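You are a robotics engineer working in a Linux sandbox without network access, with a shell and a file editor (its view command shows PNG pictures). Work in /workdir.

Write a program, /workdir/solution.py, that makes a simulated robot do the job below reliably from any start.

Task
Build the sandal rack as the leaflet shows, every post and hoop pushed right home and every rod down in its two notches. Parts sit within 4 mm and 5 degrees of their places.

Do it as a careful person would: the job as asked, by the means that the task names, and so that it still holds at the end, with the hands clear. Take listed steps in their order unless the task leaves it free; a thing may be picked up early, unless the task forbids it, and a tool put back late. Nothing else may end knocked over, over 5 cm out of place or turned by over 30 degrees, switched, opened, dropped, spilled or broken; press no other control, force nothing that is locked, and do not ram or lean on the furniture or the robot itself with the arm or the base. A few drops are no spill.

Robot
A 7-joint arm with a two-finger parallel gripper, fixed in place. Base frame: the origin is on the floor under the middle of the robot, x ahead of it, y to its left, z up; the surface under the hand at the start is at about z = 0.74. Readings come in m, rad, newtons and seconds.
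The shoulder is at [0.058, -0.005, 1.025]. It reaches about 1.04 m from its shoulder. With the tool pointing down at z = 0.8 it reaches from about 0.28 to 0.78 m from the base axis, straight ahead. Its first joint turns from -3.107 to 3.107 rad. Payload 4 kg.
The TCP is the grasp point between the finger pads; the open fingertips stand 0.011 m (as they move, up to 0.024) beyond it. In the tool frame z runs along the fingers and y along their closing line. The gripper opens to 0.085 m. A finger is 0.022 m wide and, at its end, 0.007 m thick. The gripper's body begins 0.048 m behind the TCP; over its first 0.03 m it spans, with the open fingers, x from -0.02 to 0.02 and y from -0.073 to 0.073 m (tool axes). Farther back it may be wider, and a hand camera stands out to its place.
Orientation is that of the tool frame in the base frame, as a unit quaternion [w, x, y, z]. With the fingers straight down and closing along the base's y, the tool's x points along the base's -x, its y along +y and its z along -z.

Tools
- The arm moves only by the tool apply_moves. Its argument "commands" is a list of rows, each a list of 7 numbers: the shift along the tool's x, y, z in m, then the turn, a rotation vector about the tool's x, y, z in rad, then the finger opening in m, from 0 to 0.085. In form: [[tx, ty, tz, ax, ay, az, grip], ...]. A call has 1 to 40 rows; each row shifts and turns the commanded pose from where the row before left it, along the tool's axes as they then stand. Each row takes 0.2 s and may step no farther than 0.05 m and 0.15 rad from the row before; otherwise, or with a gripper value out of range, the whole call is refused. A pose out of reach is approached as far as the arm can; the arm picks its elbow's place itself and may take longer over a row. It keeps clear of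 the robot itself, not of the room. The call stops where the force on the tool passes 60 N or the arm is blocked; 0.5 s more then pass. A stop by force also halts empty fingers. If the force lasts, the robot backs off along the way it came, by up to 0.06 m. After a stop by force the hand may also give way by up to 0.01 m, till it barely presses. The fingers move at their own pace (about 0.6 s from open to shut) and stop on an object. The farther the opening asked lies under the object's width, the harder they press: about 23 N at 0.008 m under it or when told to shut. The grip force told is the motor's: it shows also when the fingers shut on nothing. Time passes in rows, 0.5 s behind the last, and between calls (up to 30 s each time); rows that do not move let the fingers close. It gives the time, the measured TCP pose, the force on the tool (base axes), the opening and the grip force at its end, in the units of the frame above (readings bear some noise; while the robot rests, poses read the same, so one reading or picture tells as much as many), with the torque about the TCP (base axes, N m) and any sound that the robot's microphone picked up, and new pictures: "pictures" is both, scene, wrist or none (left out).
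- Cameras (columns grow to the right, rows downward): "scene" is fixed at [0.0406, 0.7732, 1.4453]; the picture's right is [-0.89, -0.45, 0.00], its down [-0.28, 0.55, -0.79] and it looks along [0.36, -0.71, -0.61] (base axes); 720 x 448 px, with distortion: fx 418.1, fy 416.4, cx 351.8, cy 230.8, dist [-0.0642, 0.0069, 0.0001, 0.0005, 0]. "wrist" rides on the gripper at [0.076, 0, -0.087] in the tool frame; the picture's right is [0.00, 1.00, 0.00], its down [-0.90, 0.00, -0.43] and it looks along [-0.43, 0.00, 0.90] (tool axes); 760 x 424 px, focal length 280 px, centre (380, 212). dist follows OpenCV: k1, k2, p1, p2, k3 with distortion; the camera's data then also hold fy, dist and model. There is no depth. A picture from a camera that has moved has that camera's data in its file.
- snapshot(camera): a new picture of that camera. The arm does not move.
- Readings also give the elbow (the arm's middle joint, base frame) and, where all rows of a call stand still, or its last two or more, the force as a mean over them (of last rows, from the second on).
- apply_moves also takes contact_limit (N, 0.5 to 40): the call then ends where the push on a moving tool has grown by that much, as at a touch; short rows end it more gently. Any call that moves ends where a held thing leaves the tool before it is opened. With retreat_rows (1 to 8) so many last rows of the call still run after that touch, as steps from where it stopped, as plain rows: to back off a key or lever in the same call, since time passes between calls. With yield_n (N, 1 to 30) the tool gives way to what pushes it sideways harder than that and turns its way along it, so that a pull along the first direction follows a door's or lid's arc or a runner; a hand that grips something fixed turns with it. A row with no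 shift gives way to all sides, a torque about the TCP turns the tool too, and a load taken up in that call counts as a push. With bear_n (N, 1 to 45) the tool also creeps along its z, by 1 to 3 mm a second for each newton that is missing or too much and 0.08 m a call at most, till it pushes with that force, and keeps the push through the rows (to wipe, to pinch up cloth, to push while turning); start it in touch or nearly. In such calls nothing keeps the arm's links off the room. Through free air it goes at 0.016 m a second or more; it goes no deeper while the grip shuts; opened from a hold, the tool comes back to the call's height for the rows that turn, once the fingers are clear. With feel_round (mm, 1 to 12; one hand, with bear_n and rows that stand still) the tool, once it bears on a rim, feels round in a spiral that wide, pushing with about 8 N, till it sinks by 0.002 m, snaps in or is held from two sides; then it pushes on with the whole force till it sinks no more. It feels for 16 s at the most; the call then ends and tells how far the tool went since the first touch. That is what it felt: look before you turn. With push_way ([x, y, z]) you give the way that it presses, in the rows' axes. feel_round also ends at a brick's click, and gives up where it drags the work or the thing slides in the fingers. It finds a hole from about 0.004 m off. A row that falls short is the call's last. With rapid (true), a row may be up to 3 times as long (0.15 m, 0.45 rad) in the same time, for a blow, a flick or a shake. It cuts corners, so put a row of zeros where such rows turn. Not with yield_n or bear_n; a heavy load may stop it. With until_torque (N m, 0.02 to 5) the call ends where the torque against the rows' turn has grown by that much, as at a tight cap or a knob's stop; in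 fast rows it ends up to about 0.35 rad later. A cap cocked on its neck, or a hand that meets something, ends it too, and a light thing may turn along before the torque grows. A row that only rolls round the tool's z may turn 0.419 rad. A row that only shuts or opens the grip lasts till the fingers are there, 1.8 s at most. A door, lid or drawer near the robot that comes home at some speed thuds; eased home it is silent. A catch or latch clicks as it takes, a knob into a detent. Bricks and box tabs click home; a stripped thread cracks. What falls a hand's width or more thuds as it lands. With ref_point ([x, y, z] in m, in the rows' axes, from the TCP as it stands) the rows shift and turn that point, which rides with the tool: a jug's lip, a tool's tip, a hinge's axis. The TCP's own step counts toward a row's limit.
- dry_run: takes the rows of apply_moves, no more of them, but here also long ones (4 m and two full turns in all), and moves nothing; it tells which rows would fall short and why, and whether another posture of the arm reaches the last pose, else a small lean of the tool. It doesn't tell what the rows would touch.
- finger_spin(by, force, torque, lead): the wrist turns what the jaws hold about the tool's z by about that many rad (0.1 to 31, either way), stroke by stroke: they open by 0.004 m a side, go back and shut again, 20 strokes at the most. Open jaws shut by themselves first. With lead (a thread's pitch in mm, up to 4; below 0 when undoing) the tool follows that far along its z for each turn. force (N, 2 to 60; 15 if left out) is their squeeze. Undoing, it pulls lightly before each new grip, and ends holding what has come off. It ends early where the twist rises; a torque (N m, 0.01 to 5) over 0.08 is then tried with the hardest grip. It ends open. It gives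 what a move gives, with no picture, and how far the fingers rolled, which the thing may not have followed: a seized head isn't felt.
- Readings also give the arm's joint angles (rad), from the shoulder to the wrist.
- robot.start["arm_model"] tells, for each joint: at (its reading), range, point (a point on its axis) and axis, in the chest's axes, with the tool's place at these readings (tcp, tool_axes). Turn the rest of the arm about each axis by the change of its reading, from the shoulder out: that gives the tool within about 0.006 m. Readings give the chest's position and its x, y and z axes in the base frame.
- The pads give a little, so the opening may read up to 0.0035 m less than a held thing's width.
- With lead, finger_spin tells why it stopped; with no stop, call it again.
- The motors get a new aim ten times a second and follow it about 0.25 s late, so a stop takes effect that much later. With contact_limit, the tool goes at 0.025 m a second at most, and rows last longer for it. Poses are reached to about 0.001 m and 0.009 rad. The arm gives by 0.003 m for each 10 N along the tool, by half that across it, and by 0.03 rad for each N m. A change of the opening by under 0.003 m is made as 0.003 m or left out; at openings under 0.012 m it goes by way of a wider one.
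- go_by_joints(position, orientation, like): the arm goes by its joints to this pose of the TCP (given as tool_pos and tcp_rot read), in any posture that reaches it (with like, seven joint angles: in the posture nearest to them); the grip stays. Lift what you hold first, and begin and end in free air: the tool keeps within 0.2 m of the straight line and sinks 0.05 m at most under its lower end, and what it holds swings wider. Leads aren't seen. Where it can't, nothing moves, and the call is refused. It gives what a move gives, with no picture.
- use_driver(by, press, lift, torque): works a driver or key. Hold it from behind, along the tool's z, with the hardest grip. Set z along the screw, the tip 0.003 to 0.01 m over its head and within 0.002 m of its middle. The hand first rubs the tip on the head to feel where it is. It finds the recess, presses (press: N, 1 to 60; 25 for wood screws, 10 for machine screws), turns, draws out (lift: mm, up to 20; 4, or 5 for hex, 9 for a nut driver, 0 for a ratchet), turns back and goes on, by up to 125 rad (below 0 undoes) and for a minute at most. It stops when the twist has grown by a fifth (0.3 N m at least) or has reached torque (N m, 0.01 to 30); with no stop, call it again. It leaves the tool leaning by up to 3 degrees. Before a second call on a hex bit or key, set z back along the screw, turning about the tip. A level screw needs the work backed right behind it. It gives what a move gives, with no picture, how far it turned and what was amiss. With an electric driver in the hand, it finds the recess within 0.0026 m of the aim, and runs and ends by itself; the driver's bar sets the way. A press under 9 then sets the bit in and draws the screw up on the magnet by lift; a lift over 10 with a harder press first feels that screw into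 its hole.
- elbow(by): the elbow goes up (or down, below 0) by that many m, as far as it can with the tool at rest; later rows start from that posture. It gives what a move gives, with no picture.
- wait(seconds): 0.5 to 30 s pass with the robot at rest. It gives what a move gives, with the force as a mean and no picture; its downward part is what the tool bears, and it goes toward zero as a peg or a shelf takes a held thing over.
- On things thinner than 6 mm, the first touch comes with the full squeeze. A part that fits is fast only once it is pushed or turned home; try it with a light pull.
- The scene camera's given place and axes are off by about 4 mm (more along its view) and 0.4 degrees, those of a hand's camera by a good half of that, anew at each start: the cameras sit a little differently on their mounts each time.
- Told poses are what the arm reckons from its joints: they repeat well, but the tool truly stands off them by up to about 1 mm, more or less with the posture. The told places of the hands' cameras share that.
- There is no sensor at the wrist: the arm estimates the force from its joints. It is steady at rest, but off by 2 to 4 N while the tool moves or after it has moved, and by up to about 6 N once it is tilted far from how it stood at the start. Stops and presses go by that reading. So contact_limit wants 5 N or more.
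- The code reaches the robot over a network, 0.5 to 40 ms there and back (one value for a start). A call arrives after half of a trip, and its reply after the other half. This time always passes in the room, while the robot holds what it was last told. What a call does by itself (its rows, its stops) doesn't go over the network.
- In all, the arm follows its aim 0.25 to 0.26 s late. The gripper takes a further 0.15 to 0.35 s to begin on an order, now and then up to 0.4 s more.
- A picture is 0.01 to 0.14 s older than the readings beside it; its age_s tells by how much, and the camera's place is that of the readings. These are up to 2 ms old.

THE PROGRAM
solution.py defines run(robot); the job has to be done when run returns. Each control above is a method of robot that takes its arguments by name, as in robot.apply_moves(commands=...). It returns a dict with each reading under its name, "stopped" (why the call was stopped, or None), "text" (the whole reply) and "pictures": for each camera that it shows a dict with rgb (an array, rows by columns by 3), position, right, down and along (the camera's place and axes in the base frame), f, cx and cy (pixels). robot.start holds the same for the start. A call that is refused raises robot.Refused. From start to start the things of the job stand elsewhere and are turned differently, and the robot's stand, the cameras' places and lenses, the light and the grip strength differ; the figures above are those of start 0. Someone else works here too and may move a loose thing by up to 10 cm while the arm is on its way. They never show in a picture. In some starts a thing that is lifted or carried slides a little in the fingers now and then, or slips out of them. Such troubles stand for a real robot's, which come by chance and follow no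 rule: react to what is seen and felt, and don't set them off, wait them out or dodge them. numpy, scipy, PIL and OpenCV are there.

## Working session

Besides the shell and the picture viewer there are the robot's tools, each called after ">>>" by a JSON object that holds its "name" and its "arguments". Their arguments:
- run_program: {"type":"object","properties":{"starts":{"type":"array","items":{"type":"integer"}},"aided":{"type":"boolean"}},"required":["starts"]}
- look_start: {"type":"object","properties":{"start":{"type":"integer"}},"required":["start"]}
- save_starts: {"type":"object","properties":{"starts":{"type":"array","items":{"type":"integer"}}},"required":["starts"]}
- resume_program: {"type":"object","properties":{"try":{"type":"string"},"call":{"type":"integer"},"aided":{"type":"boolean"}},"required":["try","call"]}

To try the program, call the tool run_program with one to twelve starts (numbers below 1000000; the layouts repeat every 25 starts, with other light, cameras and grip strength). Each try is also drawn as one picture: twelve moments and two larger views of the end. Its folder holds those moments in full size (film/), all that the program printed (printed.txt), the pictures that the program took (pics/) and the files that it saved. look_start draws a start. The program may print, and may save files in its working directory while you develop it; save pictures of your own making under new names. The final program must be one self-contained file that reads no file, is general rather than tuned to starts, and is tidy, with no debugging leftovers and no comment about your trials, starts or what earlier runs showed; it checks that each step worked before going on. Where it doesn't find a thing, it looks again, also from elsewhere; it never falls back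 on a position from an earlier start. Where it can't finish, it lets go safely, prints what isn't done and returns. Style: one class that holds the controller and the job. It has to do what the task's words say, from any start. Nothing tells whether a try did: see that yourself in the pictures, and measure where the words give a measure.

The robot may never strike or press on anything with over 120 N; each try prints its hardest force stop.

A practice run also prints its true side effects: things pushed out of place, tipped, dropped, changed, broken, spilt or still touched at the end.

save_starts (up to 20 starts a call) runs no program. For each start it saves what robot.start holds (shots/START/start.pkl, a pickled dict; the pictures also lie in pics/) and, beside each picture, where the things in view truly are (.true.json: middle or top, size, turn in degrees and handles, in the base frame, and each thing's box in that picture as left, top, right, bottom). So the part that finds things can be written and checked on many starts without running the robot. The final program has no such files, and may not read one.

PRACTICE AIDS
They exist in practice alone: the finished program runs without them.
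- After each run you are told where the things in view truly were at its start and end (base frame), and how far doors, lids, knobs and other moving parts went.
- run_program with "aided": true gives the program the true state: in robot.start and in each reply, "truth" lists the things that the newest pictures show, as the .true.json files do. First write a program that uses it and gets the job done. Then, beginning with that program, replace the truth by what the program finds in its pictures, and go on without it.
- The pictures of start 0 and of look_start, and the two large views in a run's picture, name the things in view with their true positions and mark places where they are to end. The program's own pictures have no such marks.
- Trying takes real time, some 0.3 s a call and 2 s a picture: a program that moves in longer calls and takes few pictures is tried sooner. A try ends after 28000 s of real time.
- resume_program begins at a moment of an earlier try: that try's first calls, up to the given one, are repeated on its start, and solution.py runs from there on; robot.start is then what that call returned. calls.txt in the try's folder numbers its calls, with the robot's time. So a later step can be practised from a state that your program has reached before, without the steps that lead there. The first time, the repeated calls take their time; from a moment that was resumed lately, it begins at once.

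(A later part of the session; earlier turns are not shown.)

```bash
cd /workdir; cat src/b_move* src/c_see*
```

```text
    # ---------------------------------------------------------------- moving

    def read(self, reply):
        self.tool = pose(reply["tool_pos"], Rotation.from_quat(np.roll(reply["tcp_rot"], -1)).as_rotvec())
        self.gap, self.stopped = reply["finger_gap"], reply["stopped"]
        self.elbow, self.twist = reply["elbow"] - SHOULDER, reply["joint angles"][2]
        picture = (reply.get("pictures") or {}).get("wrist")
        if picture:
            axes = np.transpose([picture[name] for name in ("right", "down", "along")])
            told = pose(picture["position"], rotvec(axes))
            self.camera_seats.append(inv(self.tool) @ told)
            self.tool = told @ inv(np.mean(self.camera_seats, 0))
            image = cv2.GaussianBlur(picture["rgb"].astype(np.float32), (0, 0), 0.7)
            self.view = Record(told=told, tool=self.tool, image=image, level=float(np.median(image)), f=picture["f"],
                               centre=np.array((picture["cx"], picture["cy"])) - 0.5, gap=self.gap,
                               size=np.array(image.shape[1::-1]), held=self.held)

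    def send(self, poses, look=False, **options):
        """Runs the tool through the poses, and notices if the part in the fingers is gone."""
        steps = [inv(a) @ b for a, b in zip([self.tool] + poses, poses + poses[-1:])]
        rows = [[*step[:3, 3].tolist(), *rotvec(step).tolist(), float(self.jaws)] for step in steps]
        for k in range(0, len(rows), 40):
            self.read(self.robot.apply_moves(commands=rows[k:k + 40], pictures="wrist" if look else "none", **options))
            if self.stopped:
                break
        if self.held and (self.gap < self.grasp.width / 2 or "left the tool" in str(self.stopped)):
            part, self.held = self.held, None
            self.lost_at[part.kind].append(self.tool[:3, 3])
            raise RuntimeError(f"a {part.kind} slipped out of the fingers")

    def line(self, target, step=0.03):
        shift, turn = (target - self.tool)[:3, 3], rotvec(inv(self.tool) @ target)
        count = int(max(norm(shift) / step, norm(turn) / 0.1)) + 1
        return [pose(shift * k / count) @ self.tool @ pose(turn=turn * k / count) for k in range(1, count + 1)]

    def move(self, poses, look=False):
        """A move through free air."""
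        self.send(poses, look)
        if norm((self.tool - poses[-1])[:3, 3]) > 0.02:
            raise RuntimeError(f"the arm fell short ({self.stopped})")

    def probe(self, target, force, step=0.002, look=False):
        """A slow move that ends at a touch; tells whether it got there. The force is noisy, so it tries twice."""
        for _ in range(2):
            self.send(self.line(target, step), look, contact_limit=force)
            if not self.stopped:
                break
        return norm((self.tool - target)[:3, 3]) < (0.003 if self.stopped else 0.012)

    def set_jaws(self, gap, look=False):
        self.jaws = gap
        self.send([self.tool], look)

    def settle(self, target, points):
        """Corrects the arm's small errors until these points of the tool frame are where they should be."""
        self.probe(target, 6, 0.003)
        for _ in range(4):
            errors = moved(target, points) - moved(self.tool, points)
            if self.stopped or abs(errors[:, :2]).max() < 0.0006:
                break
            middle = moved(self.tool, points).mean(0)
            change = pose(middle + 0.8 * errors.mean(0), 0.6 * rotvec(target @ inv(self.tool))) @ pose(-middle)
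            self.move([change @ self.tool])

    def extent(self):
        """Points of the hand and its load, in the tool frame."""
        load = [moved(self.held.grip, KIT[self.held.kind].skin)] if self.held else []
        return np.vstack([corners(hand_boxes(self.gap))] + load)

    def clear_height(self, poses):
        """How high the TCP must be for the hand and its load to pass over everything, above these poses."""
        points = self.extent()
        swept, under = np.array([moved(raised(T, -T[2, 3]), points) for T in poses]), self.skyline()
        if self.leaflet:
            x, y, _ = moved(inv(self.leaflet.pose), swept).transpose(2, 0, 1)
            under = np.maximum(under, self.table + np.minimum((x + 0.02) / LEAFLET_LEAN, 0.255) * (abs(y) < 0.25))
        return (under + 0.04 - swept[..., 2]).max()

    def off_wall(self, poses):
        """The poses, shifted as far as it takes to keep the hand and its load off the wall."""
        points, wall = self.extent(), self.bench.pose[1, 3] + WALL if self.bench else -np.inf
        return [pose(max(wall - T[1, 3] - (points @ T[1, :3]).min(), 0) * Y) @ T for T in poses]

    def travel(self, target):
        """Goes up, round above everything at a moderate radius, and gently down; gives a picture."""
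        def along(count):
            return [from_polar(*q) for a, b in zip(stops, stops[1:]) for q in np.linspace(a, b, count)]

        start, end = to_polar(self.tool), to_polar(target)
        stops = np.array((start, start, start, end, end))
        stops[2:4, 0] = np.median((start[0], end[0], 0.45))
        stops[1:, 2] = height = max(self.clear_height(along(40)), min(start[2], end[2]))
        stops[[1, 4], 2] = np.maximum(height, (start[2], end[2]))
        *poses, target = self.off_wall([within_reach(T) for T in along(120) + [target]])
        path = [self.tool]
        for T in poses:
            step = inv(path[-1]) @ T
            if norm(step[:3, 3]) > 0.03 or norm(rotvec(step)) > 0.09:
                path.append(T)
        arrived = height < end[2] + 0.003
        self.move(path[1:] + poses[-1:], look=arrived)
        sag = posture(self.tool)[0][2] - self.elbow[2]
        if sag > 0.015:
            self.read(self.robot.elbow(by=float(sag)))
        if (sag > 0.015 or not arrived) and not self.probe(target, 10, 0.02, look=True):
            raise RuntimeError("something is in the hand's way")
        return self.view

    def rise(self):
        height = self.clear_height([self.tool]) + 0.04 - self.tool[2, 3]
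        if height > 0:
            self.send(self.line(within_reach(raised(self.tool, height)), 0.015))

    def unfold(self):
        """Brings the arm into the elbow-up posture in which its joints can turn far either way.

        With the upper arm upright, the shoulder can untwist without swinging the hand.
        """
        self.rise()
        bearing = float(to_polar(self.tool)[1])
        T = within_reach(from_polar(0.35, bearing, max(self.table + 0.38, self.clear_height([self.tool]) + 0.1)))
        if self.base:
            self.send(self.line(T))
        orientation = np.roll(Rotation.from_matrix(T[:3, :3]).as_quat(), 1)
        with suppress(self.robot.Refused):
            self.read(self.robot.go_by_joints(position=T[:3, 3].tolist(), orientation=orientation.tolist(),
                                              like=[bearing, 0.1, 0, 1.5, 0, 1.5, 0]))

    # ---------------------------------------------------------------- measuring in pictures

    def camera(self, view):
        return view.told @ self.mount

    @staticmethod
    def pixels(view, points):
        """Where points of the camera's own frame lie in its picture."""
        return points[..., :2] / np.maximum(points[..., 2:], 1e-4) * view.f + view.centre

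    @staticmethod
    def behind(boxes, eye, points):
        """Which points have one of the boxes between them and the eye."""
        ray = (points - eye)[:, None]
        ray = np.where(abs(ray) < 1e-9, 1e-9, ray)
        a, b = (boxes[:, 0] - eye) / ray, (boxes[:, 1] - eye) / ray
        enter, leave = np.minimum(a, b).max(2), np.maximum(a, b).min(2)
        return ((enter < leave) & (enter < 1) & (enter > 0)).any(1)

    def silhouette(self, form, eye, up):
        """Edge points of a shape as seen from the eye: place, outward normal and colour of each.

        Of a chrome shaft that lies level, only the bright stripe along its top shows from afar.
        """
        edges, cones = [], []
        for (points, colour), (low, high) in zip(form.solids, form.bounds):
            nearest = np.clip(eye, low, high) - eye + 1e-9
            axis = unit(nearest)
            side = unit(np.cross(axis, (0.31, 0.57, 0.76)))
            rays = points - eye
            flat = rays @ np.c_[side, np.cross(axis, side)] / np.maximum(rays @ axis, 1e-4)[:, None]
            loop = cv2.convexHull((flat * 1000).astype(np.float32), returnPoints=False)[:, 0]
            corner = rays[np.r_[loop, loop[0]]]
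            normals = unit(np.cross(corner[:-1], corner[1:]))
            normals *= -np.sign(normals @ rays.mean(0))[:, None]
            run = np.r_[0, np.cumsum(norm(np.diff(corner, axis=0), axis=1))]
            at = np.arange(0.0005, run[-1], min(form.spacing * max(norm(nearest), 0.08), run[-1] / 40))
            k = np.searchsorted(run, at) - 1
            places = eye + corner[k] + unit(corner[k + 1] - corner[k]) * (at - run[k])[:, None]
            if colour == SHEEN and abs(up[0]) < 0.5 and norm(nearest) > form.afar:
                places = places + high[1] * (up - normals[k]) / 2
            elif colour == SHEEN:
                colour = CHROME
            edges.append(np.stack([places, normals[k], np.tile(colour, (len(k), 1))], 1))
            cones.append(normals)
        owner = np.repeat(np.arange(len(edges)), [len(e) for e in edges])
        edges = np.vstack(edges)
        outside = edges[:, 0] + 0.001 * edges[:, 1]
        keep = np.ones(len(edges), bool)
        for k, (_, colour) in enumerate(form.solids):
            covered = (((outside - eye) @ cones[k].T).max(1) < 0) & (owner != k)
            alike = (edges[:, 2] == colour).all(1)
            if not alike.all():
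                covered &= alike | self.behind(form.bounds[k:k + 1], eye, outside)
            keep &= ~covered
        place, out, face, colour = form.marks.transpose(1, 0, 2)
        normals = unit(np.cross(np.cross(face, out), place - eye))
        normals *= np.sign((normals * out).sum(1))[:, None]
        facing = (unit(eye - place) * face).sum(1) > 0.25
        return np.vstack([edges[keep], np.stack([place, normals, colour], 1)[facing]])

    def edge_profiles(self, part, T, view, width, form=None):
        """For each visible edge point of a part at pose T: how strong an edge lies how far off it."""
        camera, form = self.camera(view), form or KIT[part.kind]
        to_camera = inv(camera) @ T
        rough = self.pixels(view, moved(to_camera, form.skin[::3]))
        if not ((rough > 0) & (rough < view.size)).all(1).any():
            return None
        edges = self.silhouette(form, inv(to_camera)[:3, 3], T[2, :3])
        spots = self.pixels(view, moved(to_camera, edges[:, 0]))
        edges = edges[((spots > 3) & (spots < view.size - 4)).all(1)]
        world = moved(T, edges[:, 0] + 0.001 * edges[:, 1])
        hidden = np.zeros(len(edges), bool)
        covers = [(view.tool, hand_boxes(view.gap)[:-3])]
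        covers += [(other.pose, KIT[other.kind].boxes) for other in self.things
                   if other is not part and other is not view.held]
        if view.held and view.held is not part:
            covers.append((view.tool @ view.held.grip, KIT[view.held.kind].boxes))
        for where, boxes in covers:
            back = inv(where)
            hidden |= self.behind(boxes, moved(back, camera[:3, 3]), moved(back, world))
        place, normal, colour = edges[~hidden].transpose(1, 0, 2)
        if not len(place):
            return None
        seen, across = moved(to_camera, place), (normal @ to_camera[:3, :3].T)[:, :2]
        spots, way = self.pixels(view, seen), unit(across)
        grid = spots[:, None] + np.arange(-2 * width - 1, 2 * width + 2)[:, None] / 2 * way[:, None]
        left, right = (cv2.remap(view.image, (grid + way[:, None, ::-1] * (i, -i) * 0.7).astype(np.float32), None,
                                 cv2.INTER_CUBIC, borderMode=cv2.BORDER_REPLICATE) for i in BOTH)
        tones = (left + right) / 2
        fall, slant = tones[:, :-2] - tones[:, 2:], (left - right)[:, 1:-1]
        tinted = (fall @ colour[:, :, None] - abs(slant @ colour[:, :, None]))[..., 0]
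        strength = np.where(colour.any(1)[:, None], tinted, norm(fall, axis=2) - norm(slant, axis=2))
        strength = np.maximum(strength, 0) / (cv2.blur(tones[:, 1:-1].mean(2), (25, 1)) + 0.25 * view.level)
        gain = normal * (view.f / seen[:, 2] / norm(across, axis=1))[:, None]
        return Record(place=place, gain=gain, strength=strength.astype(np.float32), spots=spots, way=way,
                      hidden=hidden.sum())

    @staticmethod
    def nearest_edges(strength):
        """Offset in pixels of the best edge near the middle of each profile, and its weight."""
        middle = strength.shape[1] // 2
        inner, rows = strength[:, 1:-1], np.arange(len(strength))
        peaks = inner * ((inner >= strength[:, :-2]) & (inner > strength[:, 2:]))
        k = (peaks * np.exp(-((np.arange(1, 2 * middle) - middle) / 4.0) ** 2)).argmax(1)
        a, b, c = (strength[rows, k + i] for i in range(3))
        offset = (k + 1 - middle + np.clip(0.5 * (a - c) / np.minimum(a - 2 * b + c, -1e-9), -1, 1)) / 2
        return offset, np.clip((peaks[rows, k] - 0.015) / 0.06, 0, 1)

    def fit(self, part, views, play=None, start=None, riders=(), form=None):
        """Moves a part's model onto its edges in the views.

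        play is how far it may be off along and about its own axes. For the held part, the pose and the
        play are in the tool frame. riders are slots whose parts move with it and lend it their edges.
        Gives the pose, the number and the share of edge points found, and as evidence the hits less the misses.
        """
        held = part is self.held
        first = start if start is not None else part.grip if held else part.pose
        frame = np.eye(4) if held else first
        members = [(part, np.eye(4))] + [(slot.part, slot.place) for slot in riders]
        play, x, T = np.array(play or KIT[part.kind].play), np.zeros(6), first
        for width in (30, 10, 3, 3, 3):
            slope, strength, hidden = [], [], 0
            for (member, place), view in product(members, views):
                edges = self.edge_profiles(member, view.tool @ T if held else T @ place, view, width, form)
                if edges:
                    local = inv(frame) @ T @ place
                    gain = edges.gain @ local[:3, :3].T
                    slope.append(np.c_[gain, np.cross(moved(local, edges.place), gain)] * play)
                    strength.append(edges.strength)
                    hidden += edges.hidden
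            if sum(map(len, slope)) < 20:
                return Record(pose=first, hits=0, share=0.0, evidence=0)
            slope, strength = np.vstack(slope), np.vstack(strength)
            if width > 3:
                x = x + self.search(slope, strength, x, width / 30)
            else:
                offset, weight = self.nearest_edges(strength)
                change = np.zeros(6)
                for _ in range(4):
                    w = weight / (1 + ((offset - slope @ change) / 0.6) ** 2) ** 2
                    change = np.linalg.solve(slope.T * w @ slope + np.eye(6), slope.T * w @ offset - x)
                x = x + change
                hits = np.sum((weight > 0.15) & (abs(offset - slope @ change) < 1.3))
            T = frame @ pose((x * play)[:3], (x * play)[3:]) @ inv(frame) @ first
        if not held:
            lowest = min(moved(T, points)[:, 2].min() for points, _ in KIT[part.kind].solids)
            T = raised(T, max(self.table - lowest, 0))
        return Record(pose=T, hits=hits, share=hits / (len(slope) + 0.15 * hidden), evidence=2 * hits - len(slope))

    def recognise(self, thing, views, play=None):
        """Fits a loose thing. Lying chrome may show by its stripe or as a whole: the best match counts."""
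        form, match = KIT[thing.kind], self.fit(thing, views, play)
        for afar in (0, np.inf):
            if form.solids[0][1] == SHEEN and abs(thing.pose[2, 0]) < 0.5 and 0.2 < match.share < 0.7:
                other = self.fit(thing, views, play, form=Record(**{**vars(form), "afar": afar}))
                match = max(match, other, key=attrgetter("share"))
        return match

    def search(self, slope, strength, x, scale):
        """Annealed random search for the change of pose that puts most edge points on edges."""
        pick = self.random.permutation(len(slope))[:500]
        slope, merit = slope[pick].astype(np.float32), strength[pick] ** 2
        merit = merit / (merit + 0.06 ** 2)
        merit[:, [0, -1]] = 0
        length, rows = merit.shape[1], np.arange(len(merit))
        typical = np.percentile(norm(slope, axis=1), 80)
        best = np.zeros((1, 6))
        for size in scale * 0.5 ** np.arange(5):
            soft = cv2.GaussianBlur(merit, (0, 1), float(np.clip(0.4 * size * typical, 1, 6)))
            tries = best[self.random.integers(len(best), size=900)] + self.random.normal(size=(900, 6)) * size
            tries = np.vstack([best, tries])
            index = np.clip(2 * tries.astype(np.float32) @ slope.T + length / 2, 0, length - 1).astype(np.int32)
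            score = soft[rows, index].mean(1) - 0.002 * ((tries + x) ** 2).sum(1)
            best = tries[np.argsort(-score)[:12]]
        return best[0]

    def sighting(self, thing, view, lowest):
        """The edge points of a thing, from a height up, that a view shows clearly, and where it shows them."""
        match = self.fit(thing, [view], (0.003, 0.003, 0.003, 0.005, 0.005, 0.01))
        edges = self.edge_profiles(thing, match.pose, view, 3)
        if not edges or match.share < 0.5:
            return np.zeros((0, 3)), np.zeros((0, 2)), np.zeros((0, 2))
        offset, weight = self.nearest_edges(edges.strength)
        clear = (weight > 0.5) & (abs(offset) < 1) & (edges.place[:, 2] > lowest)
        return edges.place[clear], (edges.spots + offset[:, None] * edges.way)[clear], edges.way[clear]

    def solve_mount(self, views):
        """Finds how the camera really sits on the hand, from the pads and from the sockets seen from all round.

        The arm is a little off in each posture, so each view gets a small shift of its own.
        """
        sockets = [self.sighting(self.base, view, 0.03) for view in views]
        pads = [self.sighting(Record(kind="open pads", pose=view.tool), view, -1) for view in views]
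        if sum(len(place) > 50 for place, _, _ in sockets) < 4:
            return False
        spread = np.r_[[0.004] * 6, 1, 1, 0.01, 0.002, 0.002, 1, [0.0006] * 3 * len(views)]

        def misfit(x):
            mount, T, errors = pose(x[:3], x[3:6]), self.base.pose @ pose(x[6:9], x[9:12]), []
            for view, shift, *sightings in zip(views, x[12:].reshape(-1, 3), sockets, pads):
                for where, (place, spots, way) in zip((pose(shift) @ T, view.tool), sightings):
                    expected = self.pixels(view, moved(inv(view.told @ mount) @ where, place))
                    errors.append(((expected - spots) * way).sum(1))
            errors = np.concatenate(errors)
            return np.r_[errors / (1 + errors ** 2) ** 0.25, 2 * x / spread]

        result = least_squares(misfit, 0 * spread, x_scale="jac")
        if np.percentile(abs(result.fun), 85) > 0.8:
            return False
        x = result.x
        self.mount, self.base.pose = pose(x[:3], x[3:6]), self.base.pose @ pose(x[6:9], (0, 0, x[11]))
        self.table = self.base.pose[2, 3]
        return True
```

```bash
cd /workdir; cat src/d_find*; cat dev/hooks.py; cat dev/t63.py; cat dev/ed.py
```

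```text
    # ---------------------------------------------------------------- finding things

    def cue(self, view, colour, without=()):
        """How teal, dark or shiny each pixel is; and its weight, which is nil on the hand and on the given parts."""
        red, green, blue = view.image.transpose(2, 0, 1)
        if colour == TEAL:
            value = ((green - red) / (green + red + 0.1 * view.level) - 0.04) / 0.1
        elif colour == DARK:
            value = np.minimum(0.2 - (red - blue) / (red + blue + 1), 1 - red / np.percentile(red, 75)) / 0.1
        else:
            value = cv2.morphologyEx(np.log(blue + 0.1 * view.level), cv2.MORPH_TOPHAT, np.ones((25, 25))) / 0.5
        weight = np.outer(*(np.hanning(n) ** 0.5 for n in view.size[::-1])).astype(np.float32)
        for where, boxes in [(view.tool, hand_boxes(view.gap)[:-3])] + [(p.pose, KIT[p.kind].boxes) for p in without]:
            for spots in self.pixels(view, moved(inv(self.camera(view)) @ where, corners(boxes))).reshape(-1, 8, 2):
                cv2.fillConvexPoly(weight, cv2.convexHull(np.clip(spots, -5000, 5000).astype(np.int32)), 0)
        return np.dstack([np.clip(value, 0, 1) * weight, weight])

    def chart(self, views, cues, height):
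        """The views' cues laid onto a level plane, as a map from above."""
        total = 0
        for view, cue in zip(views, cues):
            back = inv(self.camera(view))
            lens = np.array([(view.f, 0, view.centre[0]), (0, view.f, view.centre[1]), (0, 0, 1)])
            warp = lens @ np.c_[back[:3, :2] * CELL, moved(back, (*CHART_CORNER, height))]
            total = total + cv2.warpPerspective(cue, warp, CHART_SIZE, flags=cv2.INTER_LINEAR | cv2.WARP_INVERSE_MAP)
        return total[..., 0] / (total[..., 1] + 0.1)

    def guesses(self, kind, views):
        """Poses at which the map from above resembles the top of a part, the likeliest first."""
        colour = KIT[kind].solids[0][1]
        cues, found = [self.cue(view, colour) for view in views], []
        for rest in KIT[kind].rests + [POST_ON_STAND] * (kind == "post"):
            solids = [moved(rest, points) for points, own in KIT[kind].solids if own == colour]
            top = max(points[:, 2].max() for points in solids)
            tops = [points[points[:, 2] > top - 0.009, :2] / CELL for points in solids]
            chart = self.chart(views, cues, self.table + top - 0.002)
            radius = int(norm(np.vstack(tops), axis=1).max()) + 8
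            best, heading = np.zeros_like(chart), np.zeros_like(chart)
            for yaw in np.arange(0, PI, 3 / (radius - 8)):
                inside = np.zeros((2 * radius + 1,) * 2, np.float32)
                for outline in filter(len, tops):
                    turned = (outline @ pose(turn=(0, 0, yaw))[:2, :2].T + radius) * 16
                    cv2.fillConvexPoly(inside, cv2.convexHull(turned.round().astype(np.int32)), 1, shift=4)
                around = cv2.dilate(inside, np.ones((11, 11))) - cv2.dilate(inside, np.ones((3, 3)))
                score = cv2.filter2D(chart, -1, inside / inside.sum() - around / around.sum())
                heading[score > best] = yaw
                best = np.maximum(best, score)
            for row, column in np.argwhere((best > 0.2) & (best == cv2.dilate(best, np.ones((11, 11))))):
                place = (*(CHART_CORNER + CELL * np.array((column, row))), self.table)
                found.append((best[row, column], pose(place, (0, 0, heading[row, column])) @ rest))
        return [T for _, T in sorted(found, key=lambda item: -item[0])]

    def rummage(self, kind, views, place):
        """Poses in any position round a place that suit a part, for one that has fallen onto other things."""
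        form, cell = KIT[kind], 2 * CELL
        cues = [self.cue(view, form.solids[0][1], self.parts()) for view in views]
        low = np.maximum((place[:2] - 0.33 - CHART_CORNER) / CELL, 0).astype(int)
        origin, (column, row) = np.r_[CHART_CORNER + CELL * low, self.table], low
        layers = (self.chart(views, cues, height)[row:row + 330:2, column:column + 330:2].T
                  for height in np.arange(self.table, self.skyline() + 0.06, cell))
        ridges = [np.maximum(layer - gaussian_filter(layer, 3), 0) for layer in layers]
        volume = np.pad(np.dstack(ridges)[1:-1, 1:-1, 1:-1], 1)

        def scores(field, turns, middles):
            R, offsets = turns.as_matrix().transpose(1, 0, 2).copy(), (middles - origin).T
            cells = ((R @ point + offsets) / cell for point in form.core)
            return sum(map_coordinates(field, where, order=1, cval=-0.2) for where in cells)

        odds, count, best = volume.ravel().astype(float) ** 4 + 1e-12, 150000, np.arange(300)
        anchors = np.unravel_index(self.random.choice(odds.size, count, p=odds / odds.sum()), volume.shape)
        angles = self.random.uniform(-1, 1, (count, 3)) ** (1, 3, 1) * (PI, PI / 2, PI)
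        turns = Rotation.from_euler("xyz", angles)
        middles = origin + cell * np.transpose(anchors) - turns.apply(self.random.choice(form.core, count))
        for size in (0.008, 0.005, 0.003, 0.0015):
            field = gaussian_filter(volume, 0.7 * size / cell)
            if len(middles) > len(best):
                pick = np.argsort(-scores(field, turns, middles))[best]
                turns, middles = turns[pick], middles[pick]
            for _ in range(8):
                steps, pick = self.random.normal(size=(len(best), 40, 6)) * size, best.repeat(40)
                steps = (steps * np.linspace(0, 1.5, 40)[:, None]).reshape(-1, 6)
                turns = turns[pick] * Rotation.from_rotvec(steps[:, 3:] * (30, 8, 8))
                middles = middles[pick] + turns.apply(steps[:, :3] * (2, 1, 1))
                pick = 40 * best + scores(field, turns, middles).reshape(-1, 40).argmax(1)
                turns, middles = turns[pick], middles[pick]
        found, rolls = [], bool(form.play[3])
        turns = Rotation.from_euler("xyz", turns.as_euler("xyz") * (rolls, 1, 1))
        for k in np.argsort(-scores(field, turns, middles)):
            T = pose(middles[k], turns[k].as_rotvec())
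            if all(cdist(moved(T, form.core), moved(other, form.core)).min(1).max() > 0.008 for other in found):
                found.append(T)
        found = [Record(kind=kind, pose=T) for T in found if self.possible(kind, T)]
        play = (0.01, 0.003, 0.003, 0.1 * rolls, *[0.007 / form.core[:, 0].max()] * 2)
        return [self.recognise(part, views, play).pose for part in found[:24]]

    def perches(self, kind):
        """Poses of a part that has fallen straight into the next slot, or has stuck in its mouth."""
        slot = self.next_slot(kind)
        seat = self.base.pose @ slot.place
        foot = pose(moved(seat, KIT[kind].feet).mean(0))
        leans = [lean for k in range(4) for lean in circle(0, Z, 0.12 * k, 7 * k + 1)[0]]
        return [seat] + [raised(foot @ pose(turn=lean) @ inv(foot) @ seat, 0.8 * slot.depth) for lean in leans]

    @staticmethod
    def gaps(points, things):
        """For each thing, how far the points are from it."""
        return [distances(moved(inv(thing.pose), points), KIT[thing.kind].boxes) for thing in things]

    def possible(self, kind, T):
        """Whether a thing could be at a pose: on the bench, resting on something, and not where a known part is."""
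        if not self.bench:
            return True
        core, surface = moved(T, KIT[kind].core), moved(T, KIT[kind].skin)
        place, (low, high) = (T - self.bench.pose)[:2, 3], BENCH_TOP
        taken = any(np.median(gap) < 0.006 for gap in self.gaps(core, self.parts()))
        if taken or (place < low).any() or (place > high).any():
            return False
        grounded = surface[:, 2].min() < self.table + 0.025
        return grounded or np.min(self.gaps(surface, self.things)) < 0.015

    def find(self, kind, views, count, poses):
        """Adds up to so many things of a kind, near those of the poses at which its outline fits best.

        If there are too few, the next best match is noted as a place for a closer look.
        The leaflet's foot resembles a lying post, so it takes a better match there.
        """
        def clear(match):
            at_leaflet = self.leaflet and np.min(self.gaps([match.pose[:3, 3]], [self.leaflet])) < 0.06
            return match.share > KIT[kind].enough + (0.1 if at_leaflet else 0) and match.hits > 80

        rough = [self.recognise(Record(kind=kind, pose=T), views) for T in poses if self.possible(kind, T)]
        matches, found = [self.recognise(Record(kind=kind, pose=m.pose), views) for m in rough if m.share > 0.3], []
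        for match in sorted(matches, key=lambda m: -m.share - clear(m)):
            if len(found) == count or not self.possible(kind, match.pose):
                continue
            if not clear(match):
                new = all(norm(match.pose[:2, 3] - place[:2]) > 0.08 for place in self.lost_at[kind])
                if new and match.share > KIT[kind].enough - 0.08:
                    self.lost_at[kind].append(match.pose[:3, 3])
                break
            found.append(Record(kind=kind, pose=match.pose, views=views, failures=0))
            self.things.append(found[-1])
        return found

    def forget(self, thing):
        self.things = [other for other in self.things if other is not thing]
        for slot in self.slots:
            if slot.part is thing:
                slot.part = None

    def next_slot(self, kind=None):
        return next((slot for slot in self.slots if not slot.part and kind in (None, slot.kind)), None)

    def top_tier(self):
        """The filled slots from the highest rails up."""
        filled = [slot for slot in self.slots if slot.part]
        rails = max((slot.step for slot in filled if slot.kind == "rail"), default=0)
        return [slot for slot in filled if slot.step >= rails]

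    def parts(self):
        return [thing for thing in self.things if hasattr(KIT[thing.kind], "grasps")]

    def loose(self, kind=None):
        return [p for p in self.parts() if kind in (None, p.kind) and all(slot.part is not p for slot in self.slots)]

    def missing(self, kind):
        return KIT[kind].count - sum(thing.kind == kind for thing in self.things)

    def look_round(self):
        """Pictures of the whole table, each time from slightly other places."""
        self.rounds += 1
        shift = np.sin(2.4 * self.rounds)
        height = max(self.table + 0.31, self.skyline() + 0.08)
        self.jaws = OPEN
        stations = SURVEY if to_polar(self.tool)[1] > 0 else SURVEY[::-1]
        return [self.travel(from_polar(radius - 0.03 * abs(shift), bearing + 0.15 * shift, height, 0, -0.44))
                for radius, bearing in stations]

    def look_at(self, place, clearance):
        """Pictures of a place from four sides, with the hand so high over what stands there."""
        radius, bearing = np.clip(to_polar(pose(place) @ DOWN)[:2], (0.33, -PI), (0.6, PI))
        height = self.skyline(from_polar(radius, bearing, 0)[:3, 3], 0.16) + clearance
        return [self.travel(from_polar(radius, bearing, height + lift, spin=spin))
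                for spin, lift in ((2.2, 0.03), (0.75, 0), (-0.75, 0), (-2.2, 0.03))]

    def find_base(self):
        """Finds the base, and on it how the camera sits; gives the pictures of the table."""
        views = self.look_round()
        for guess in self.guesses("base", views)[:2]:
            self.base = Record(kind="base", pose=guess)
            self.base.pose, self.things = self.fit(self.base, views).pose, [self.base]
            near = self.look_at(self.base.pose[:3, 3], 0.06)
            if self.solve_mount(near + views) and self.solve_mount(near + views):
                return views
        self.base, self.things = None, []
        raise RuntimeError("the base was not found")

    def take_stock(self):
        """Looks over the table, keeps what still lies where it lay, and searches for the rest."""
        if self.base:
            views = self.look_round()
            self.measure_rack(views, search=True)
        else:
            views = self.find_base()
        if not self.bench:
            for pattern in self.find("eight posts", views, 1, self.guesses("eight posts", views)[:18]):
                pattern.kind, self.bench = "post stand", Record(kind="rod cradle", pose=pose(pattern.pose[:3, 3]))
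                self.things.append(self.bench)
                self.in_stand = [pattern.pose @ pose(MM * c) @ KIT["post"].rests[0] for c in STAND_HOLES]
                self.find("post", views, 8, self.in_stand)
        if not self.bench:
            raise RuntimeError("the posts were not found")
        if not self.leaflet:
            self.leaflet = next(iter(self.find("leaflet", views, 1, self.bench.pose @ FAR_HALF)), None)
        if not self.leaflet and self.rounds < 2:
            raise RuntimeError("the leaflet was not found")
        for kind in ("hoop", "rail", "rod", "post"):
            self.count_parts(kind, views)

    def count_parts(self, kind, views):
        """Accounts for all parts of a kind, and searches where parts of that kind were lost, each time elsewhere.

        Chrome parts can be hard to see: a doubtful one counts as gone only if one too many lies about.
        """
        gone, unseen, places = [], [], self.lost_at[kind]
        for part in self.loose(kind):
            match = self.recognise(part, views)
            part.pose, part.views = match.pose, views
            if match.share < 0.57:
                gone.append(part)
            elif match.share < 0.7 and part.failures:
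                unseen.append(part)
        fitted = [slot.part for slot in (self.slots if kind == "rod" else self.top_tier()) if slot.kind == kind]
        checks = [(self.fit(part, views), part) for part in filter(None, fitted)]
        for match, part in sorted(checks, key=lambda check: -check[0].evidence):
            if match.evidence < -40:
                (gone if kind in PLASTIC and match.share < 0.35 else unseen).append(part)
        poses = [part.pose for part in gone] + (self.in_stand if kind == "post" else [])
        for part in gone:
            places.append(part.pose[:3, 3])
            self.forget(part)
        count = self.missing(kind) + len(unseen)
        if not count:
            return
        if self.missing(kind) and places:
            places.insert(0, places.pop())
            views = views + self.look_at(places[0], 0.08)
            poses += self.rummage(kind, views, places[0]) + self.perches(kind)
        guesses = [T for T in self.guesses(kind, views) if self.possible(kind, T)]
        for part in self.find(kind, views, count, poses + guesses[:240 if kind == "post" else 35 + 3 * count]):
            if kind == "hoop" and part.pose[2, 2] > 0.9 and part.pose[2, 3] < self.table + 0.08:
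                self.things.append(Record(kind="hoop stand", pose=part.pose))
        while self.missing(kind) < 0:
            self.forget(unseen.pop())

    def measure_rack(self, views, search=False):
        """Measures the base and the rails on it, if the views show them. It slides easily, so this is done often."""
        rails = [slot for slot in self.slots if slot.part and slot.kind == "rail"]
        matches = [self.fit(self.base, views, riders=rails)]
        if matches[0].share < 0.5 and search:
            for guess, flip in product(self.guesses("base", views)[:3], (0, PI)):
                start = guess @ pose(turn=flip * Z)
                if start[:3, 0] @ self.base.pose[:3, 0] > 0:
                    rough = self.fit(self.base, views, (0.01, 0.01, 0, 0, 0, 0.05), start, rails)
                    matches.append(self.fit(self.base, views, start=rough.pose, riders=rails))
        match = max(matches, key=lambda m: m.share)
        if match.share > 0.35:
            self.base.pose = match.pose
        elif match.evidence < -60:
            raise RuntimeError("the base is not where it was")
        for slot in self.slots:
            if slot.part:
                slot.part.pose = self.base.pose @ slot.place


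# ======== dev hooks
import pickle, time, traceback, os
np.set_printoptions(suppress=True, precision=1, linewidth=200)
LOG = dict(views=[], fits=[], events=[], truth=[])
OUT = []
def say(*a): OUT.append(' '.join(map(str, a)))
_print = print
def print(*a):
    say('PRINT', *a)
    if not str(a[0]).startswith('Not done') and OUT.count(OUT[-1]) < 3: _print(*a)
def d6(A, B): return np.r_[(A - B)[:3, 3] * 1e3, rotvec(A @ inv(B)) * 1e3].round(1).tolist()
def wrap(name, after=None, before=None):
    f = getattr(RackBuilder, name)
    def g(s, *a, **k):
        c = before(s, *a, **k) if before else None
        r = f(s, *a, **k)
        if after: after(s, c, r, *a, **k)
        return r
    setattr(RackBuilder, name, g)
def a_read(s, c, r, reply):
    s.reply = reply; s.calls = getattr(s, 'calls', -1) + 1
    p = (reply.get('pictures') or {}).get('wrist')
    if p:
        s.view.id = len(LOG['views'])
        LOG['views'].append(dict(jpg=cv2.imencode('.jpg', p['rgb'], [cv2.IMWRITE_JPEG_QUALITY, 97, cv2.IMWRITE_JPEG_SAMPLING_FACTOR, cv2.IMWRITE_JPEG_SAMPLING_FACTOR_444])[1], told=s.view.told, tool=s.view.tool, gap=s.gap, f=p['f'], centre=s.view.centre, call=s.calls,
            held=s.held and (s.held.kind, s.held.grip), truth=reply.get('truth')))
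    LOG.setdefault('joints', []).append(reply['joint angles'])
    if 'out of reach' in reply['text']: say('    SHORT', s.calls, [l for l in reply['text'].split('\n') if 'out of reach' in l][0][40:200], reply['joint angles'])
    snd = [l for l in reply['text'].split('\n') if 'sound' in l or 'heard' in l or 'microphone' in l]
    if snd: say('    SOUND', s.calls, snd)
    if reply['stopped'] and 'as was asked' not in reply['stopped']: say('    STOP', s.calls, reply['stopped'][:200], np.array(reply['joint angles']), reply['tool_pos'], reply['wrist_force'], reply['finger_gap'])
wrap('read', a_read)
def a_fit(s, c, r, part, views, play=None, start=None, riders=(), form=None):
    ev = r.evidence; r = (r.pose, r.share); s.allfits = getattr(s, 'allfits', {}); s.allfits[r[0].tobytes()] = (round(r[1], 2), int(ev))
    if not getattr(s, 'quiet', 0):
        LOG['fits'].append(dict(kind=part.kind, views=[v.id for v in views], play=play, start=c, result=r, held=part is s.held, mount=s.mount, table=s.table, riders=[(x.part.kind, x.place) for x in riders],
            things=[(t.kind, t.pose, t is part or any(x.part is t for x in riders)) for t in s.things], grip=s.held and s.held.grip))
        say('    fit', len(LOG['fits']) - 1, part.kind, [v.id for v in views][-3:], d6(r[0], c), round(r[1], 2), ev)
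wrap('fit', a_fit, lambda s, part, views, play=None, start=None, riders=(), form=None: start if start is not None else part.grip if part is s.held else part.pose)
def hush(s, *a, **k): s.quiet = getattr(s, 'quiet', 0) + 1; return s.held and s.held.grip
def a_find(s, c, r, kind, views, count, poses=None):
    s.quiet -= 1
    if count: say('  find', kind, count, [(t.pose[:3, 3] * 1e3).round().astype(int).tolist() + [float(x) for x in s.allfits[t.pose.tobytes()]] for t in r], 'views', views[0].id)
wrap('find', a_find, hush)
wrap('look_at', lambda s, c, r, place, h: say('  look_at', place * 1e3, round(s.tool[2, 3], 2)))
def a_mount(s, c, r, views): s.quiet -= 1; say('  mount', r, d6(s.mount, np.eye(4)), s.base.pose[:3, 3] * 1e3)
wrap('solve_mount', a_mount, hush)
def a_grip(s, c, r, *a):
    s.quiet -= 1
    if s.held.kind in ('post', 'rod'): return
    LOG['events'].append(dict(what='grip', kind=s.held.kind, view=s.view.id, before=c, after=s.held.grip, mount=s.mount, things=[(t.kind, t.pose) for t in s.things]))
    f = KIT[s.held.kind].feet
    if s.held.grip is not c: say('    grip v', s.view.id, d6(s.held.grip, c), 'feet', ((moved(s.held.grip, f) - moved(c, f)) * 1e3).round(1).tolist(), *s.allfits.get(s.held.grip.tobytes(), ()))
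wrap('measure_grip', a_grip, hush)
def a_probe(s, c, r, target, force, *a, **k): say('    probe', s.calls, force, 'left', (s.tool - target)[:3, 3] * 1e3, 'z', round(s.tool[2, 3] * 1e3, 1), 'F', s.reply['wrist_force'], 'stop' if s.stopped else '', 'gap', s.gap)
wrap('probe', a_probe)
def a_settle(s, c, r, target, points): say('    settle', s.calls - c, ((moved(s.tool, points) - moved(target, points)) * 1e3).round(1).tolist())
wrap('settle', a_settle, lambda s, *a: s.calls)
def a_plan(s, c, r, *a, **k):
    if k.get('twice') is False: return
    if not r: return a[0] and say('    noplan', [(p.pose[:3, 3] * 1e3).round().tolist() for p in a[0]])
    T = r.part.pose @ r.twin @ r.grasp.tool
    say('    plan', r.part.pose[:3, 3] * 1e3, 'g', r.grasp.cost, 'RELAY' * bool(r.spots), f'DRAW {r.draw[:3, 3] * 1e3}' * bool(r.draw[:3, 3].any()), r.grasp.width, 'cost', round(r.cost, 1), 'tilt', round(np.degrees(np.arccos(min(1, -T[2, 2])))), np.array(posture(T)[1]))
wrap('plan', a_plan)
def b_fill(s, slot):
    i = [x is slot for x in s.slots].index(True)
    if i >= STOP_AT: raise KeyboardInterrupt
    say('SLOT', i, slot.kind, 'call', s.calls, 'view', len(LOG['views']), 't', s.reply['time'])
wrap('take', None, b_fill)
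def a_peck(s, c, r, slot, offset):
    say('  peck', offset * 1e3, s.heights(slot) * 1e3, bool(r)); s.pecks = getattr(s, 'pecks', 0) + (not r)
wrap('peck', a_peck)
def a_rim(s, c, r, slot): say('  rim', d6(s.held.grip, c))
wrap('feel_rim', a_rim, lambda s, slot: s.held.grip)
def a_inspect(s, c, r, slot, part):
    say('  inspect', np.array(r) * 1e3)
    s.marks = getattr(s, 'marks', []) + [f'{slot.kind[:2]}{r[0] * 1e3:.1f}/{r[1] * 1e3:.1f}' + (f'[{s.pecks}]' if s.pecks else '')]; s.pecks = 0
    T = s.reply.get('truth') or []
    for t in T:
        if t['name'] == 'rack base' or t['name'].endswith(slot.kind) and norm(np.array(t['centre']) - part.pose[:3, 3]) < 0.04: say('    TRUE', t['name'], t['centre'], t['yaw'], t['tilt'], t['foot_top_z'])
wrap('inspect', a_inspect)
wrap('measure_sway', lambda s, c, r, slot, views: say('  sway', slot.sway * 1e3))
wrap('unfold', lambda s, c, r: say('  unfold', c, s.reply['joint angles']), lambda s: s.reply['joint angles'])
def a_rum(s, c, r, kind, views, place): s.quiet -= 1; LOG['events'].append(dict(what='rummage', view=-1, kind=kind, views=[v.id for v in views], place=place, mount=s.mount, table=s.table, things=[(t.kind, t.pose) for t in s.things]))
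wrap('rummage', a_rum, hush)
_send = RackBuilder.send
def dropping_send(s, poses, look=False, **k):
    """Test of the recovery: let go of the part somewhere on the way to the rack."""
    i = [not x.part for x in s.slots].index(True) if s.held else -1
    if i >= 0 and i in s.drops and len(poses) > 12 and not k:
        s.drops.remove(i); n = int(s.dice.integers(3, len(poses)))
        held, s.held = s.held, None
        steps = [inv(a) @ b for a, b in zip([s.tool] + poses, poses)][:n + 2]
        rows = [[*t[:3, 3].tolist(), *rotvec(t).tolist(), 0.05 if j >= n else 0.] for j, t in enumerate(steps)] + [[0] * 6 + [.05]]
        for j in range(0, len(rows), 40): s.read(s.robot.apply_moves(commands=rows[j:j + 40]))
        say('  DROP', i, n, len(poses), s.tool[:3, 3] * 1e3); s.held = held
        s.read(s.robot.apply_moves(commands=[[0] * 7])); return _send(s, [s.tool])
    return _send(s, poses, look, **k)
RackBuilder.send = dropping_send
def test_fill(s, slot):
    s.fills = getattr(s, 'fills', 0) + 1; say('TESTFILL', s.fills); s.marks = getattr(s, 'marks', []) + [f'held@{s.calls}']
    if s.fills == 1: raise RuntimeError('test')
    if s.fills > 4: raise KeyboardInterrupt
    s.drops = [0]; slot.place = s.place_among([slot]); s.travel(s.tool_over(slot, 0.06))
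def a_lay(s, c, r, place): say('  laid', c.pose[:3, 3] * 1e3, c.pose[2, :3].round(2).tolist(), [(t['centre'], t['tilt']) for t in s.reply.get('truth') or [] if t['name'].endswith(c.kind) and norm(t['centre'] - c.pose[:3, 3]) < 0.1])
wrap('lay_down', a_lay, lambda s, place: s.held)
def relay(s, part, rest, only=None):
    """Test set-up: lays a part down in a given rest."""
    form = KIT[part.kind]; rests, grasps = form.rests, form.grasps; end = globals()['RAIL_ON_END']
    form.rests = [rest]; globals()['RAIL_ON_END'] = rest; spots = s.free_spots(part.kind); form.rests = rests; globals()['RAIL_ON_END'] = end
    spots = [spots[k] for k in s.dice.permutation(len(spots))[:12]]
    form.grasps = list(filter(only, grasps)); plan = s.plan_grasp([part], spots, np.inf, True); form.grasps = grasps
    s.marks = getattr(s, 'marks', [])
    if not plan.part: return s.marks.append('noplan')
    s.plans = lambda slot: iter([plan]); say('  SETUP', plan.grasp.cost, plan.grasp.width)
    try: s.take(s.next_slot(part.kind)); s.marks.append(f'g{plan.grasp.cost:.1f}>{part.pose[2, :3]}')
    except RuntimeError as e: s.marks.append(str(e)); s.held and s.lay_aside(); s.take_stock()
    del s.plans
_build = RackBuilder.build
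def test_rests(s):
    s.unfold(); s.take_stock(); R = KIT['rail'].rests; P = KIT['post'].rests
    a, b = sorted(s.loose('rail'), key=lambda p: norm(p.pose[:2, 3] - (.5, -.45)))[:2]
    relay(s, a, RAIL_ON_END); relay(s, a, R[2]); relay(s, a, R[2], lambda g: 8 <= g.cost < 9 and abs(g.frame[2, 0]) > .9)
    relay(s, b, RAIL_ON_END); relay(s, b, R[1])
    p = s.loose('post')[0]; relay(s, p, P[0]); relay(s, p, P[1]); relay(s, p, P[1], lambda g: g.cost == 9)
    for q in s.loose('rail') + s.loose('post'): q.failures = 0 if q is a or q is b or q is p else 25
    _build(s)
def restore(s, run, view):
    f = [f for f in pickle.load(open(f'/workdir/runs/{run}/log.pkl', 'rb'))['fits'] if max(f['views']) <= view][-1]
    s.mount, s.table, s.rounds = f['mount'], f['table'], 3
    s.things = [Record(kind=k, pose=T, views=[], failures=0) for k, T, _ in f['things']]
    one = {t.kind: t for t in s.things}; s.base, s.bench, s.leaflet = one['base'], one['rod cradle'], one.get('leaflet')
    s.in_stand = [one['post stand'].pose @ pose(MM * c) @ KIT['post'].rests[0] for c in STAND_HOLES]
    for slot in s.slots:
        for p in s.loose(slot.kind):
            if norm((p.pose - s.base.pose @ slot.place)[:3, 3]) < 0.006: slot.part = p
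    for k in ('post', 'rail', 'rod', 'hoop'):
        if s.missing(k): s.lost_at[k].append(s.tool[:3, 3])
def run(robot):
    t0 = time.time(); s = RackBuilder(robot)
    s.dice = np.random.default_rng(int(robot.start['pictures']['wrist']['rgb'].sum())); s.drops = [int(s.dice.choice(g)) for g in DROPS]
    if RESUME: restore(s, *RESUME)
    if DROPS == [[-1]]: s.slots = s.slots[18:] * 3; RackBuilder.fill = test_fill
    if DROPS == [[-2]]: RackBuilder.build = test_rests
    try: s.build(); s.finish()
    except KeyboardInterrupt: pass
    except BaseException: say(traceback.format_exc()); print(traceback.format_exc()[-200:])
    print('filled', sum(bool(x.part) for x in s.slots), 'calls', s.calls, 'views', len(LOG['views']), 'real', round(time.time() - t0), 'cpu', round(time.process_time()), 'MB', __import__('resource').getrusage(0).ru_maxrss // 1000, *getattr(s, 'marks', []))
    open('trace.txt', 'w').write('\n'.join(OUT) + '\n'); pickle.dump(LOG, open('log.pkl', 'wb'))
from t9 import *
import cProfile,pstats
src=open('hooks.py').read(); exec(src[src.index('def restore'):src.index('def run(robot)')])
b=layout(7); b.tool=np.eye(4); restore(b,'034_start7007',134)
p=min(b.loose('post'),key=lambda p:p.pose[2,3]); print((inv(b.base.pose)@p.pose)[:3]*(1,1,1,1e3))
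def go():
    for it in range(4):
        t=time.time(); q=next(filter(None,b.plans(b.next_slot())),None)
        print(q.part.kind,round(q.cost,1),q.grasp.cost,q.tool[:3,3]*1e3,b.crowding(q.tool,q.grasp.opening,q.cloud),round(time.time()-t),'s',flush=True)
        if not q.spots or q.part is p: break
        b.forget(q.part); b.things.append(q.part); q.part.pose=b.base.pose@b.placing(q.spots,q.grasp.grip,q.grasp.opening,q.cloud)[1]
cProfile.run('go()','/tmp/prof'); pstats.Stats('/tmp/prof').sort_stats('cumtime').print_stats(12)
def sub(p,a,b):
    p='/workdir/'+p; s=open(p).read(); assert s.count(a)>=1,(p,a); open(p,'w').write(s.replace(a,b))
def between(p,a,b,new):
    p='/workdir/'+p; s=open(p).read(); i=s.index(a); j=s.index(b,i) if b else len(s); open(p,'w').write(s[:i]+new+s[j:])
A,B,C,D,E,F,H='src/a_head.py','src/b_move.py','src/c_see.py','src/d_find.py','src/e_plan.py','src/f_job.py','dev/hooks.py'
```

```bash
cd /workdir; grep -n -E "find post|plan |PRINT|SLOT|look_at|laid" runs/034_start7007/trace.txt | sed -n '20,75p' | cut -c1-170; cat dev/t9.py; cat dev/t48.py
```

```text
209:    plan [278.  352.3 751.2] g 1   0.012 cost 1.0 tilt 0 [-0.   0.5 -0.7]
234:SLOT 8 rod call 157 view 81 t 531.7
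235:    plan [409.3 390.2 757.8] g 0.5   0.012 cost 1.2 tilt 12 [-0.3  0.6 -0.3]
260:SLOT 9 post call 174 view 88 t 579.0
261:    plan [ 332.7 -444.6  805.5] g 0   0.016 cost 0.0 tilt 0 [0.  0.9 0.2]
286:SLOT 10 post call 190 view 95 t 623.6
287:    plan [ 333.2 -394.8  805.5] g 0   0.016 cost 0.0 tilt 1 [0.  0.8 0.6]
298:PRINT Setback: a post slipped out of the fingers.
319:  look_at [ 505.7  -62.5 1136.8] 1.0
320:  find post 1 [[406, -49, 756, 0.71, 109.0]] views 98
321:SLOT 10 post call 213 view 110 t 709.6
322:    noplan [[406.0, -49.0, 756.0]]
323:    plan [406.1 -48.5 755.8] g 4.6 RELAY  0.016 cost 13.9 tilt 43 [-0.   1.4 -0. ]
324:    plan [474.9 -29.8 885.6] g 0 RELAY  0.012 cost 14.4 tilt 0 [-0.   0.9 -0.1]
341:  look_at [362.8 390.6 756.4] 0.97
343:  laid [363.5 389.9 757.5] [0.01, -0.0, 1.0] [([0.363, 0.39, 0.758], 11)]
344:SLOT 6 rod call 235 view 119 t 825.0
345:    plan [406.1 -48.5 755.8] g 4.6 RELAY  0.016 cost 15.2 tilt 43 [-0.   1.5 -0. ]
360:PRINT Setback: a post slipped out of the fingers.
381:  look_at [ 334.1 -344.5  806.9] 0.98
382:  find post 2 [[333, -345, 807, 0.76, 315.0], [519, 127, 751, 0.72, 115.0]] views 122
383:SLOT 6 rod call 258 view 134 t 922.6
384:    plan [519.4 126.9 751.5] g 9 RELAY  0.016 cost 29.0 tilt 36 [-0.2  1.6 -0.2]
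394:PRINT Setback: a post slipped out of the fingers.
416:  look_at [529.5 132.3 815.1] 1.0
417:  find post 1 [[511, 130, 753, 0.79, 257.0]] views 137
418:SLOT 6 rod call 283 view 149 t 1051.0
419:    plan [511.3 129.6 752.9] g 9 RELAY  0.016 cost 27.2 tilt 36 [-0.2  1.6 -0.3]
427:PRINT Setback: the fingers did not get round a post.
448:SLOT 6 rod call 300 view 159 t 1138.0
449:    plan [508.5 138.1 753.8] g 9 RELAY  0.016 cost 30.2 tilt 35 [-1.3  0.6 -0.6]
459:PRINT Setback: the fingers did not get round a post.
480:SLOT 6 rod call 317 view 169 t 1226.8
481:    plan [515.6 144.6 750.7] g 9 RELAY  0.016 cost 38.2 tilt 35 [-1.2  0.6 -0.6]
491:PRINT Setback: the fingers did not get round a post.
510:SLOT 6 rod call 334 view 179 t 1317.0
511:    plan [515.9 148.4 753.7] g 9 RELAY  0.016 cost 35.8 tilt 36 [-0.1  1.7 -0.2]
521:PRINT Setback: a post slipped out of the fingers.
543:  look_at [ 387.3 -344.7  805.9] 0.98
544:  find post 2 [[513, 156, 750, 0.75, 109.0], [387, -345, 807, 0.72, 331.0]] views 182
545:SLOT 6 rod call 360 view 194 t 1443.9
546:    plan [512.8 155.9 749.9] g 9 RELAY  0.016 cost 33.1 tilt 36 [-0.2  1.6 -0.2]
554:PRINT Setback: a post slipped out of the fingers.
555:PRINT Not done: a rod of step 4.
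556:PRINT Not done: a post of step 5.
557:PRINT Not done: a post of step 5.
558:PRINT Not done: a post of step 5.
559:PRINT Not done: a rail of step 6.
560:PRINT Not done: a rail of step 6.
561:PRINT Not done: a rod of step 7.
562:PRINT Not done: a rod of step 7.
563:PRINT Not done: a rod of step 7.
564:PRINT Not done: a hoop of step 8.
565:PRINT Not done: a hoop of step 8.
566:PRINT filled 9 calls 367 views 197 real 3534 cpu 2037 MB 353 po1.2/-2.6 po0.3/-0.6 po0.6/-0.4 po0.3/0.1 ra0.6/-1.5 ra0.2/-1.6 ro2.3/-1.1 ro0.1/1.2 ro1.2/-0.3 po0.8/-0
from off import *
rng=np.random.default_rng(int(sys.argv[1]) if len(sys.argv)>1 else 0)
def layout(st):
    TT={}
    for c in('scene','wrist'):
        for t in json.load(open(f'/workdir/shots/{st}/pics/000_{c}.true.json'))['things']: TT[(t['name'],tuple(t['centre']))]=t
    b=blank(); b.things=[Record(kind=k,pose=T,failures=0) for k,T in (truepose(t) for t in TT.values() if t['name'] in('rack base','short post','side rail','shelf rod','end hoop'))]
    b.base=[t for t in b.things if t.kind=='base'][0]
    s=np.max([t.pose[:2,3] for t in b.things if t.kind=='post'],0)-(.027,.075)
    b.bench=Record(kind='rod cradle',pose=pose((*s,.74))); b.things+=[Record(kind='post stand',pose=pose((*s,.74),PI/2*Z)),b.bench]
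    b.slots=[Record(step=step,kind=kind,depth=depth*MM,place=place,cost=0,part=None,tries=0) for step,(kind,depth,places) in enumerate(STEPS,2) for place in places]
    extra=dict(rod=[pose((.225,.80,.009),PI/2*Z)]+CRADLE[::-1][1:],hoop=[pose((.275+d,.82,.076),PI/2*Z) for d in(0,.05)],rail=[pose((.15,.02,.022),PI/2*Z),pose((.15,-.1,.022),PI/2*Z)],post=[])
    b.things=[t for t in b.things if t.kind!='post']; extra['post']=[pose(turn=PI/2*Z)@pose(MM*c)@KIT['post'].rests[0] for c in STAND_HOLES]
    for k in extra: b.things+=[Record(kind=k,failures=0,pose=b.bench.pose@T) for T in extra[k][:max(0,b.missing(k))]]
    LF={**pickle.load(open('/workdir/dev/leaf0.pkl','rb')),**pickle.load(open('/workdir/dev/leaf1.pkl','rb'))}
    b.leaflet=Record(kind='leaflet',pose=LF.get(st,b.bench.pose@pose((.36,.44,0)))); b.things.append(b.leaflet)
    return b
def play(b,upto=20):
    out=[]
    for it in range(50):
        slot=next((s for s in b.slots[:upto] if not s.part),None)
        if not slot: return out
        p=next(filter(None,b.plans(slot)),None)
        if not p: return out+[f'FAIL {slot.kind} {[q.pose[:3,3] for q in b.loose(slot.kind)]}']
        part=p.part; T=p.tool; D=b.base.pose@b.placing(p.spots or [slot],p.grasp.grip,p.grasp.opening,p.cloud)[1]; b.forget(part); b.things.append(part)
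        if p.spots: out.append(f'RELAY {part.kind}[g{p.grasp.cost:.1f} {p.cost:.1f} r{to_polar(part.pose)[0]:.2f} tilt{np.degrees(np.arccos(-T[2,2])):.0f} ->{D[:2,3]}]'); part.failures=0
        else:
            slot.part=part
            if p.cost>6: out.append(f'{slot.kind}[g{p.grasp.cost:.1f} {p.cost:.1f} tilt{np.degrees(np.arccos(-T[2,2])):.0f}]')
        part.pose=D
    return out+['FAIL loop']
if __name__=='__main__':
  for st in range(25):
    b=layout(st)
    if len(sys.argv)>1:
        r=max((t for t in b.things if t.kind=='rail'),key=lambda t:norm(t.pose[:2,3])); r.pose=pose(0.08*unit(r.pose[:3,3]*(1,1,0)))@r.pose@pose(turn=rng.normal()*.3*Z)
    t0=time.time(); out=play(b); print(st,f'{time.time()-t0:.0f}s',*out,flush=True)
"""random fallen parts: is there a plan, and by which rests does it lead?"""
from t9 import *
kind,upto=sys.argv[2],int(sys.argv[3])
def state(T): return 'E' if abs(T[2,0])>.9 else 'S' if abs(T[2,1])>.9 or kind=='post' else 'U' if T[2,2]>0 else 'D'
for st in (2,13,20):
    b=layout(st); play(b,upto); slot=b.slots[upto]; part=b.loose(kind)[0]; out=[]
    for k in range(int(sys.argv[4])):
        oth=[t for t in b.things if t is not part]
        while 1:
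            T=b.bench.pose@pose((*rng.uniform((-.1,-.22),(.42,.6)),-.001),rng.uniform(-PI,PI)*Z)@rng.choice(KIT[kind].rests[1:])
            c=moved(T,KIT[kind].core)
            if np.min(b.gaps(c,oth))>.014 and c[:,1].min()>b.bench.pose[1,3]+WALL+.015 and not ((inv(b.bench.pose)@T)[:2,3]>(.3,.1)).all(): break
        part.pose=T; t=time.time(); s=f'{state(T)}{to_polar(T)[0]:.2f}'
        for it in range(5):
            p=b.plan([part],slot)
            if not p: s+=f'NONE{T[:2,3]}gap{np.min(b.gaps(c,oth))*1e3:.0f}'; break
            s+=f'-{p.grasp.cost:.1f}-'
            if not p.spots: break
            part.pose=b.base.pose@b.placing(p.spots,p.grasp.grip,p.grasp.opening,p.cloud)[1]; s+=state(part.pose)
        out.append(s+f'({time.time()-t:.0f}s)')
    print(st,*out,flush=True)
```

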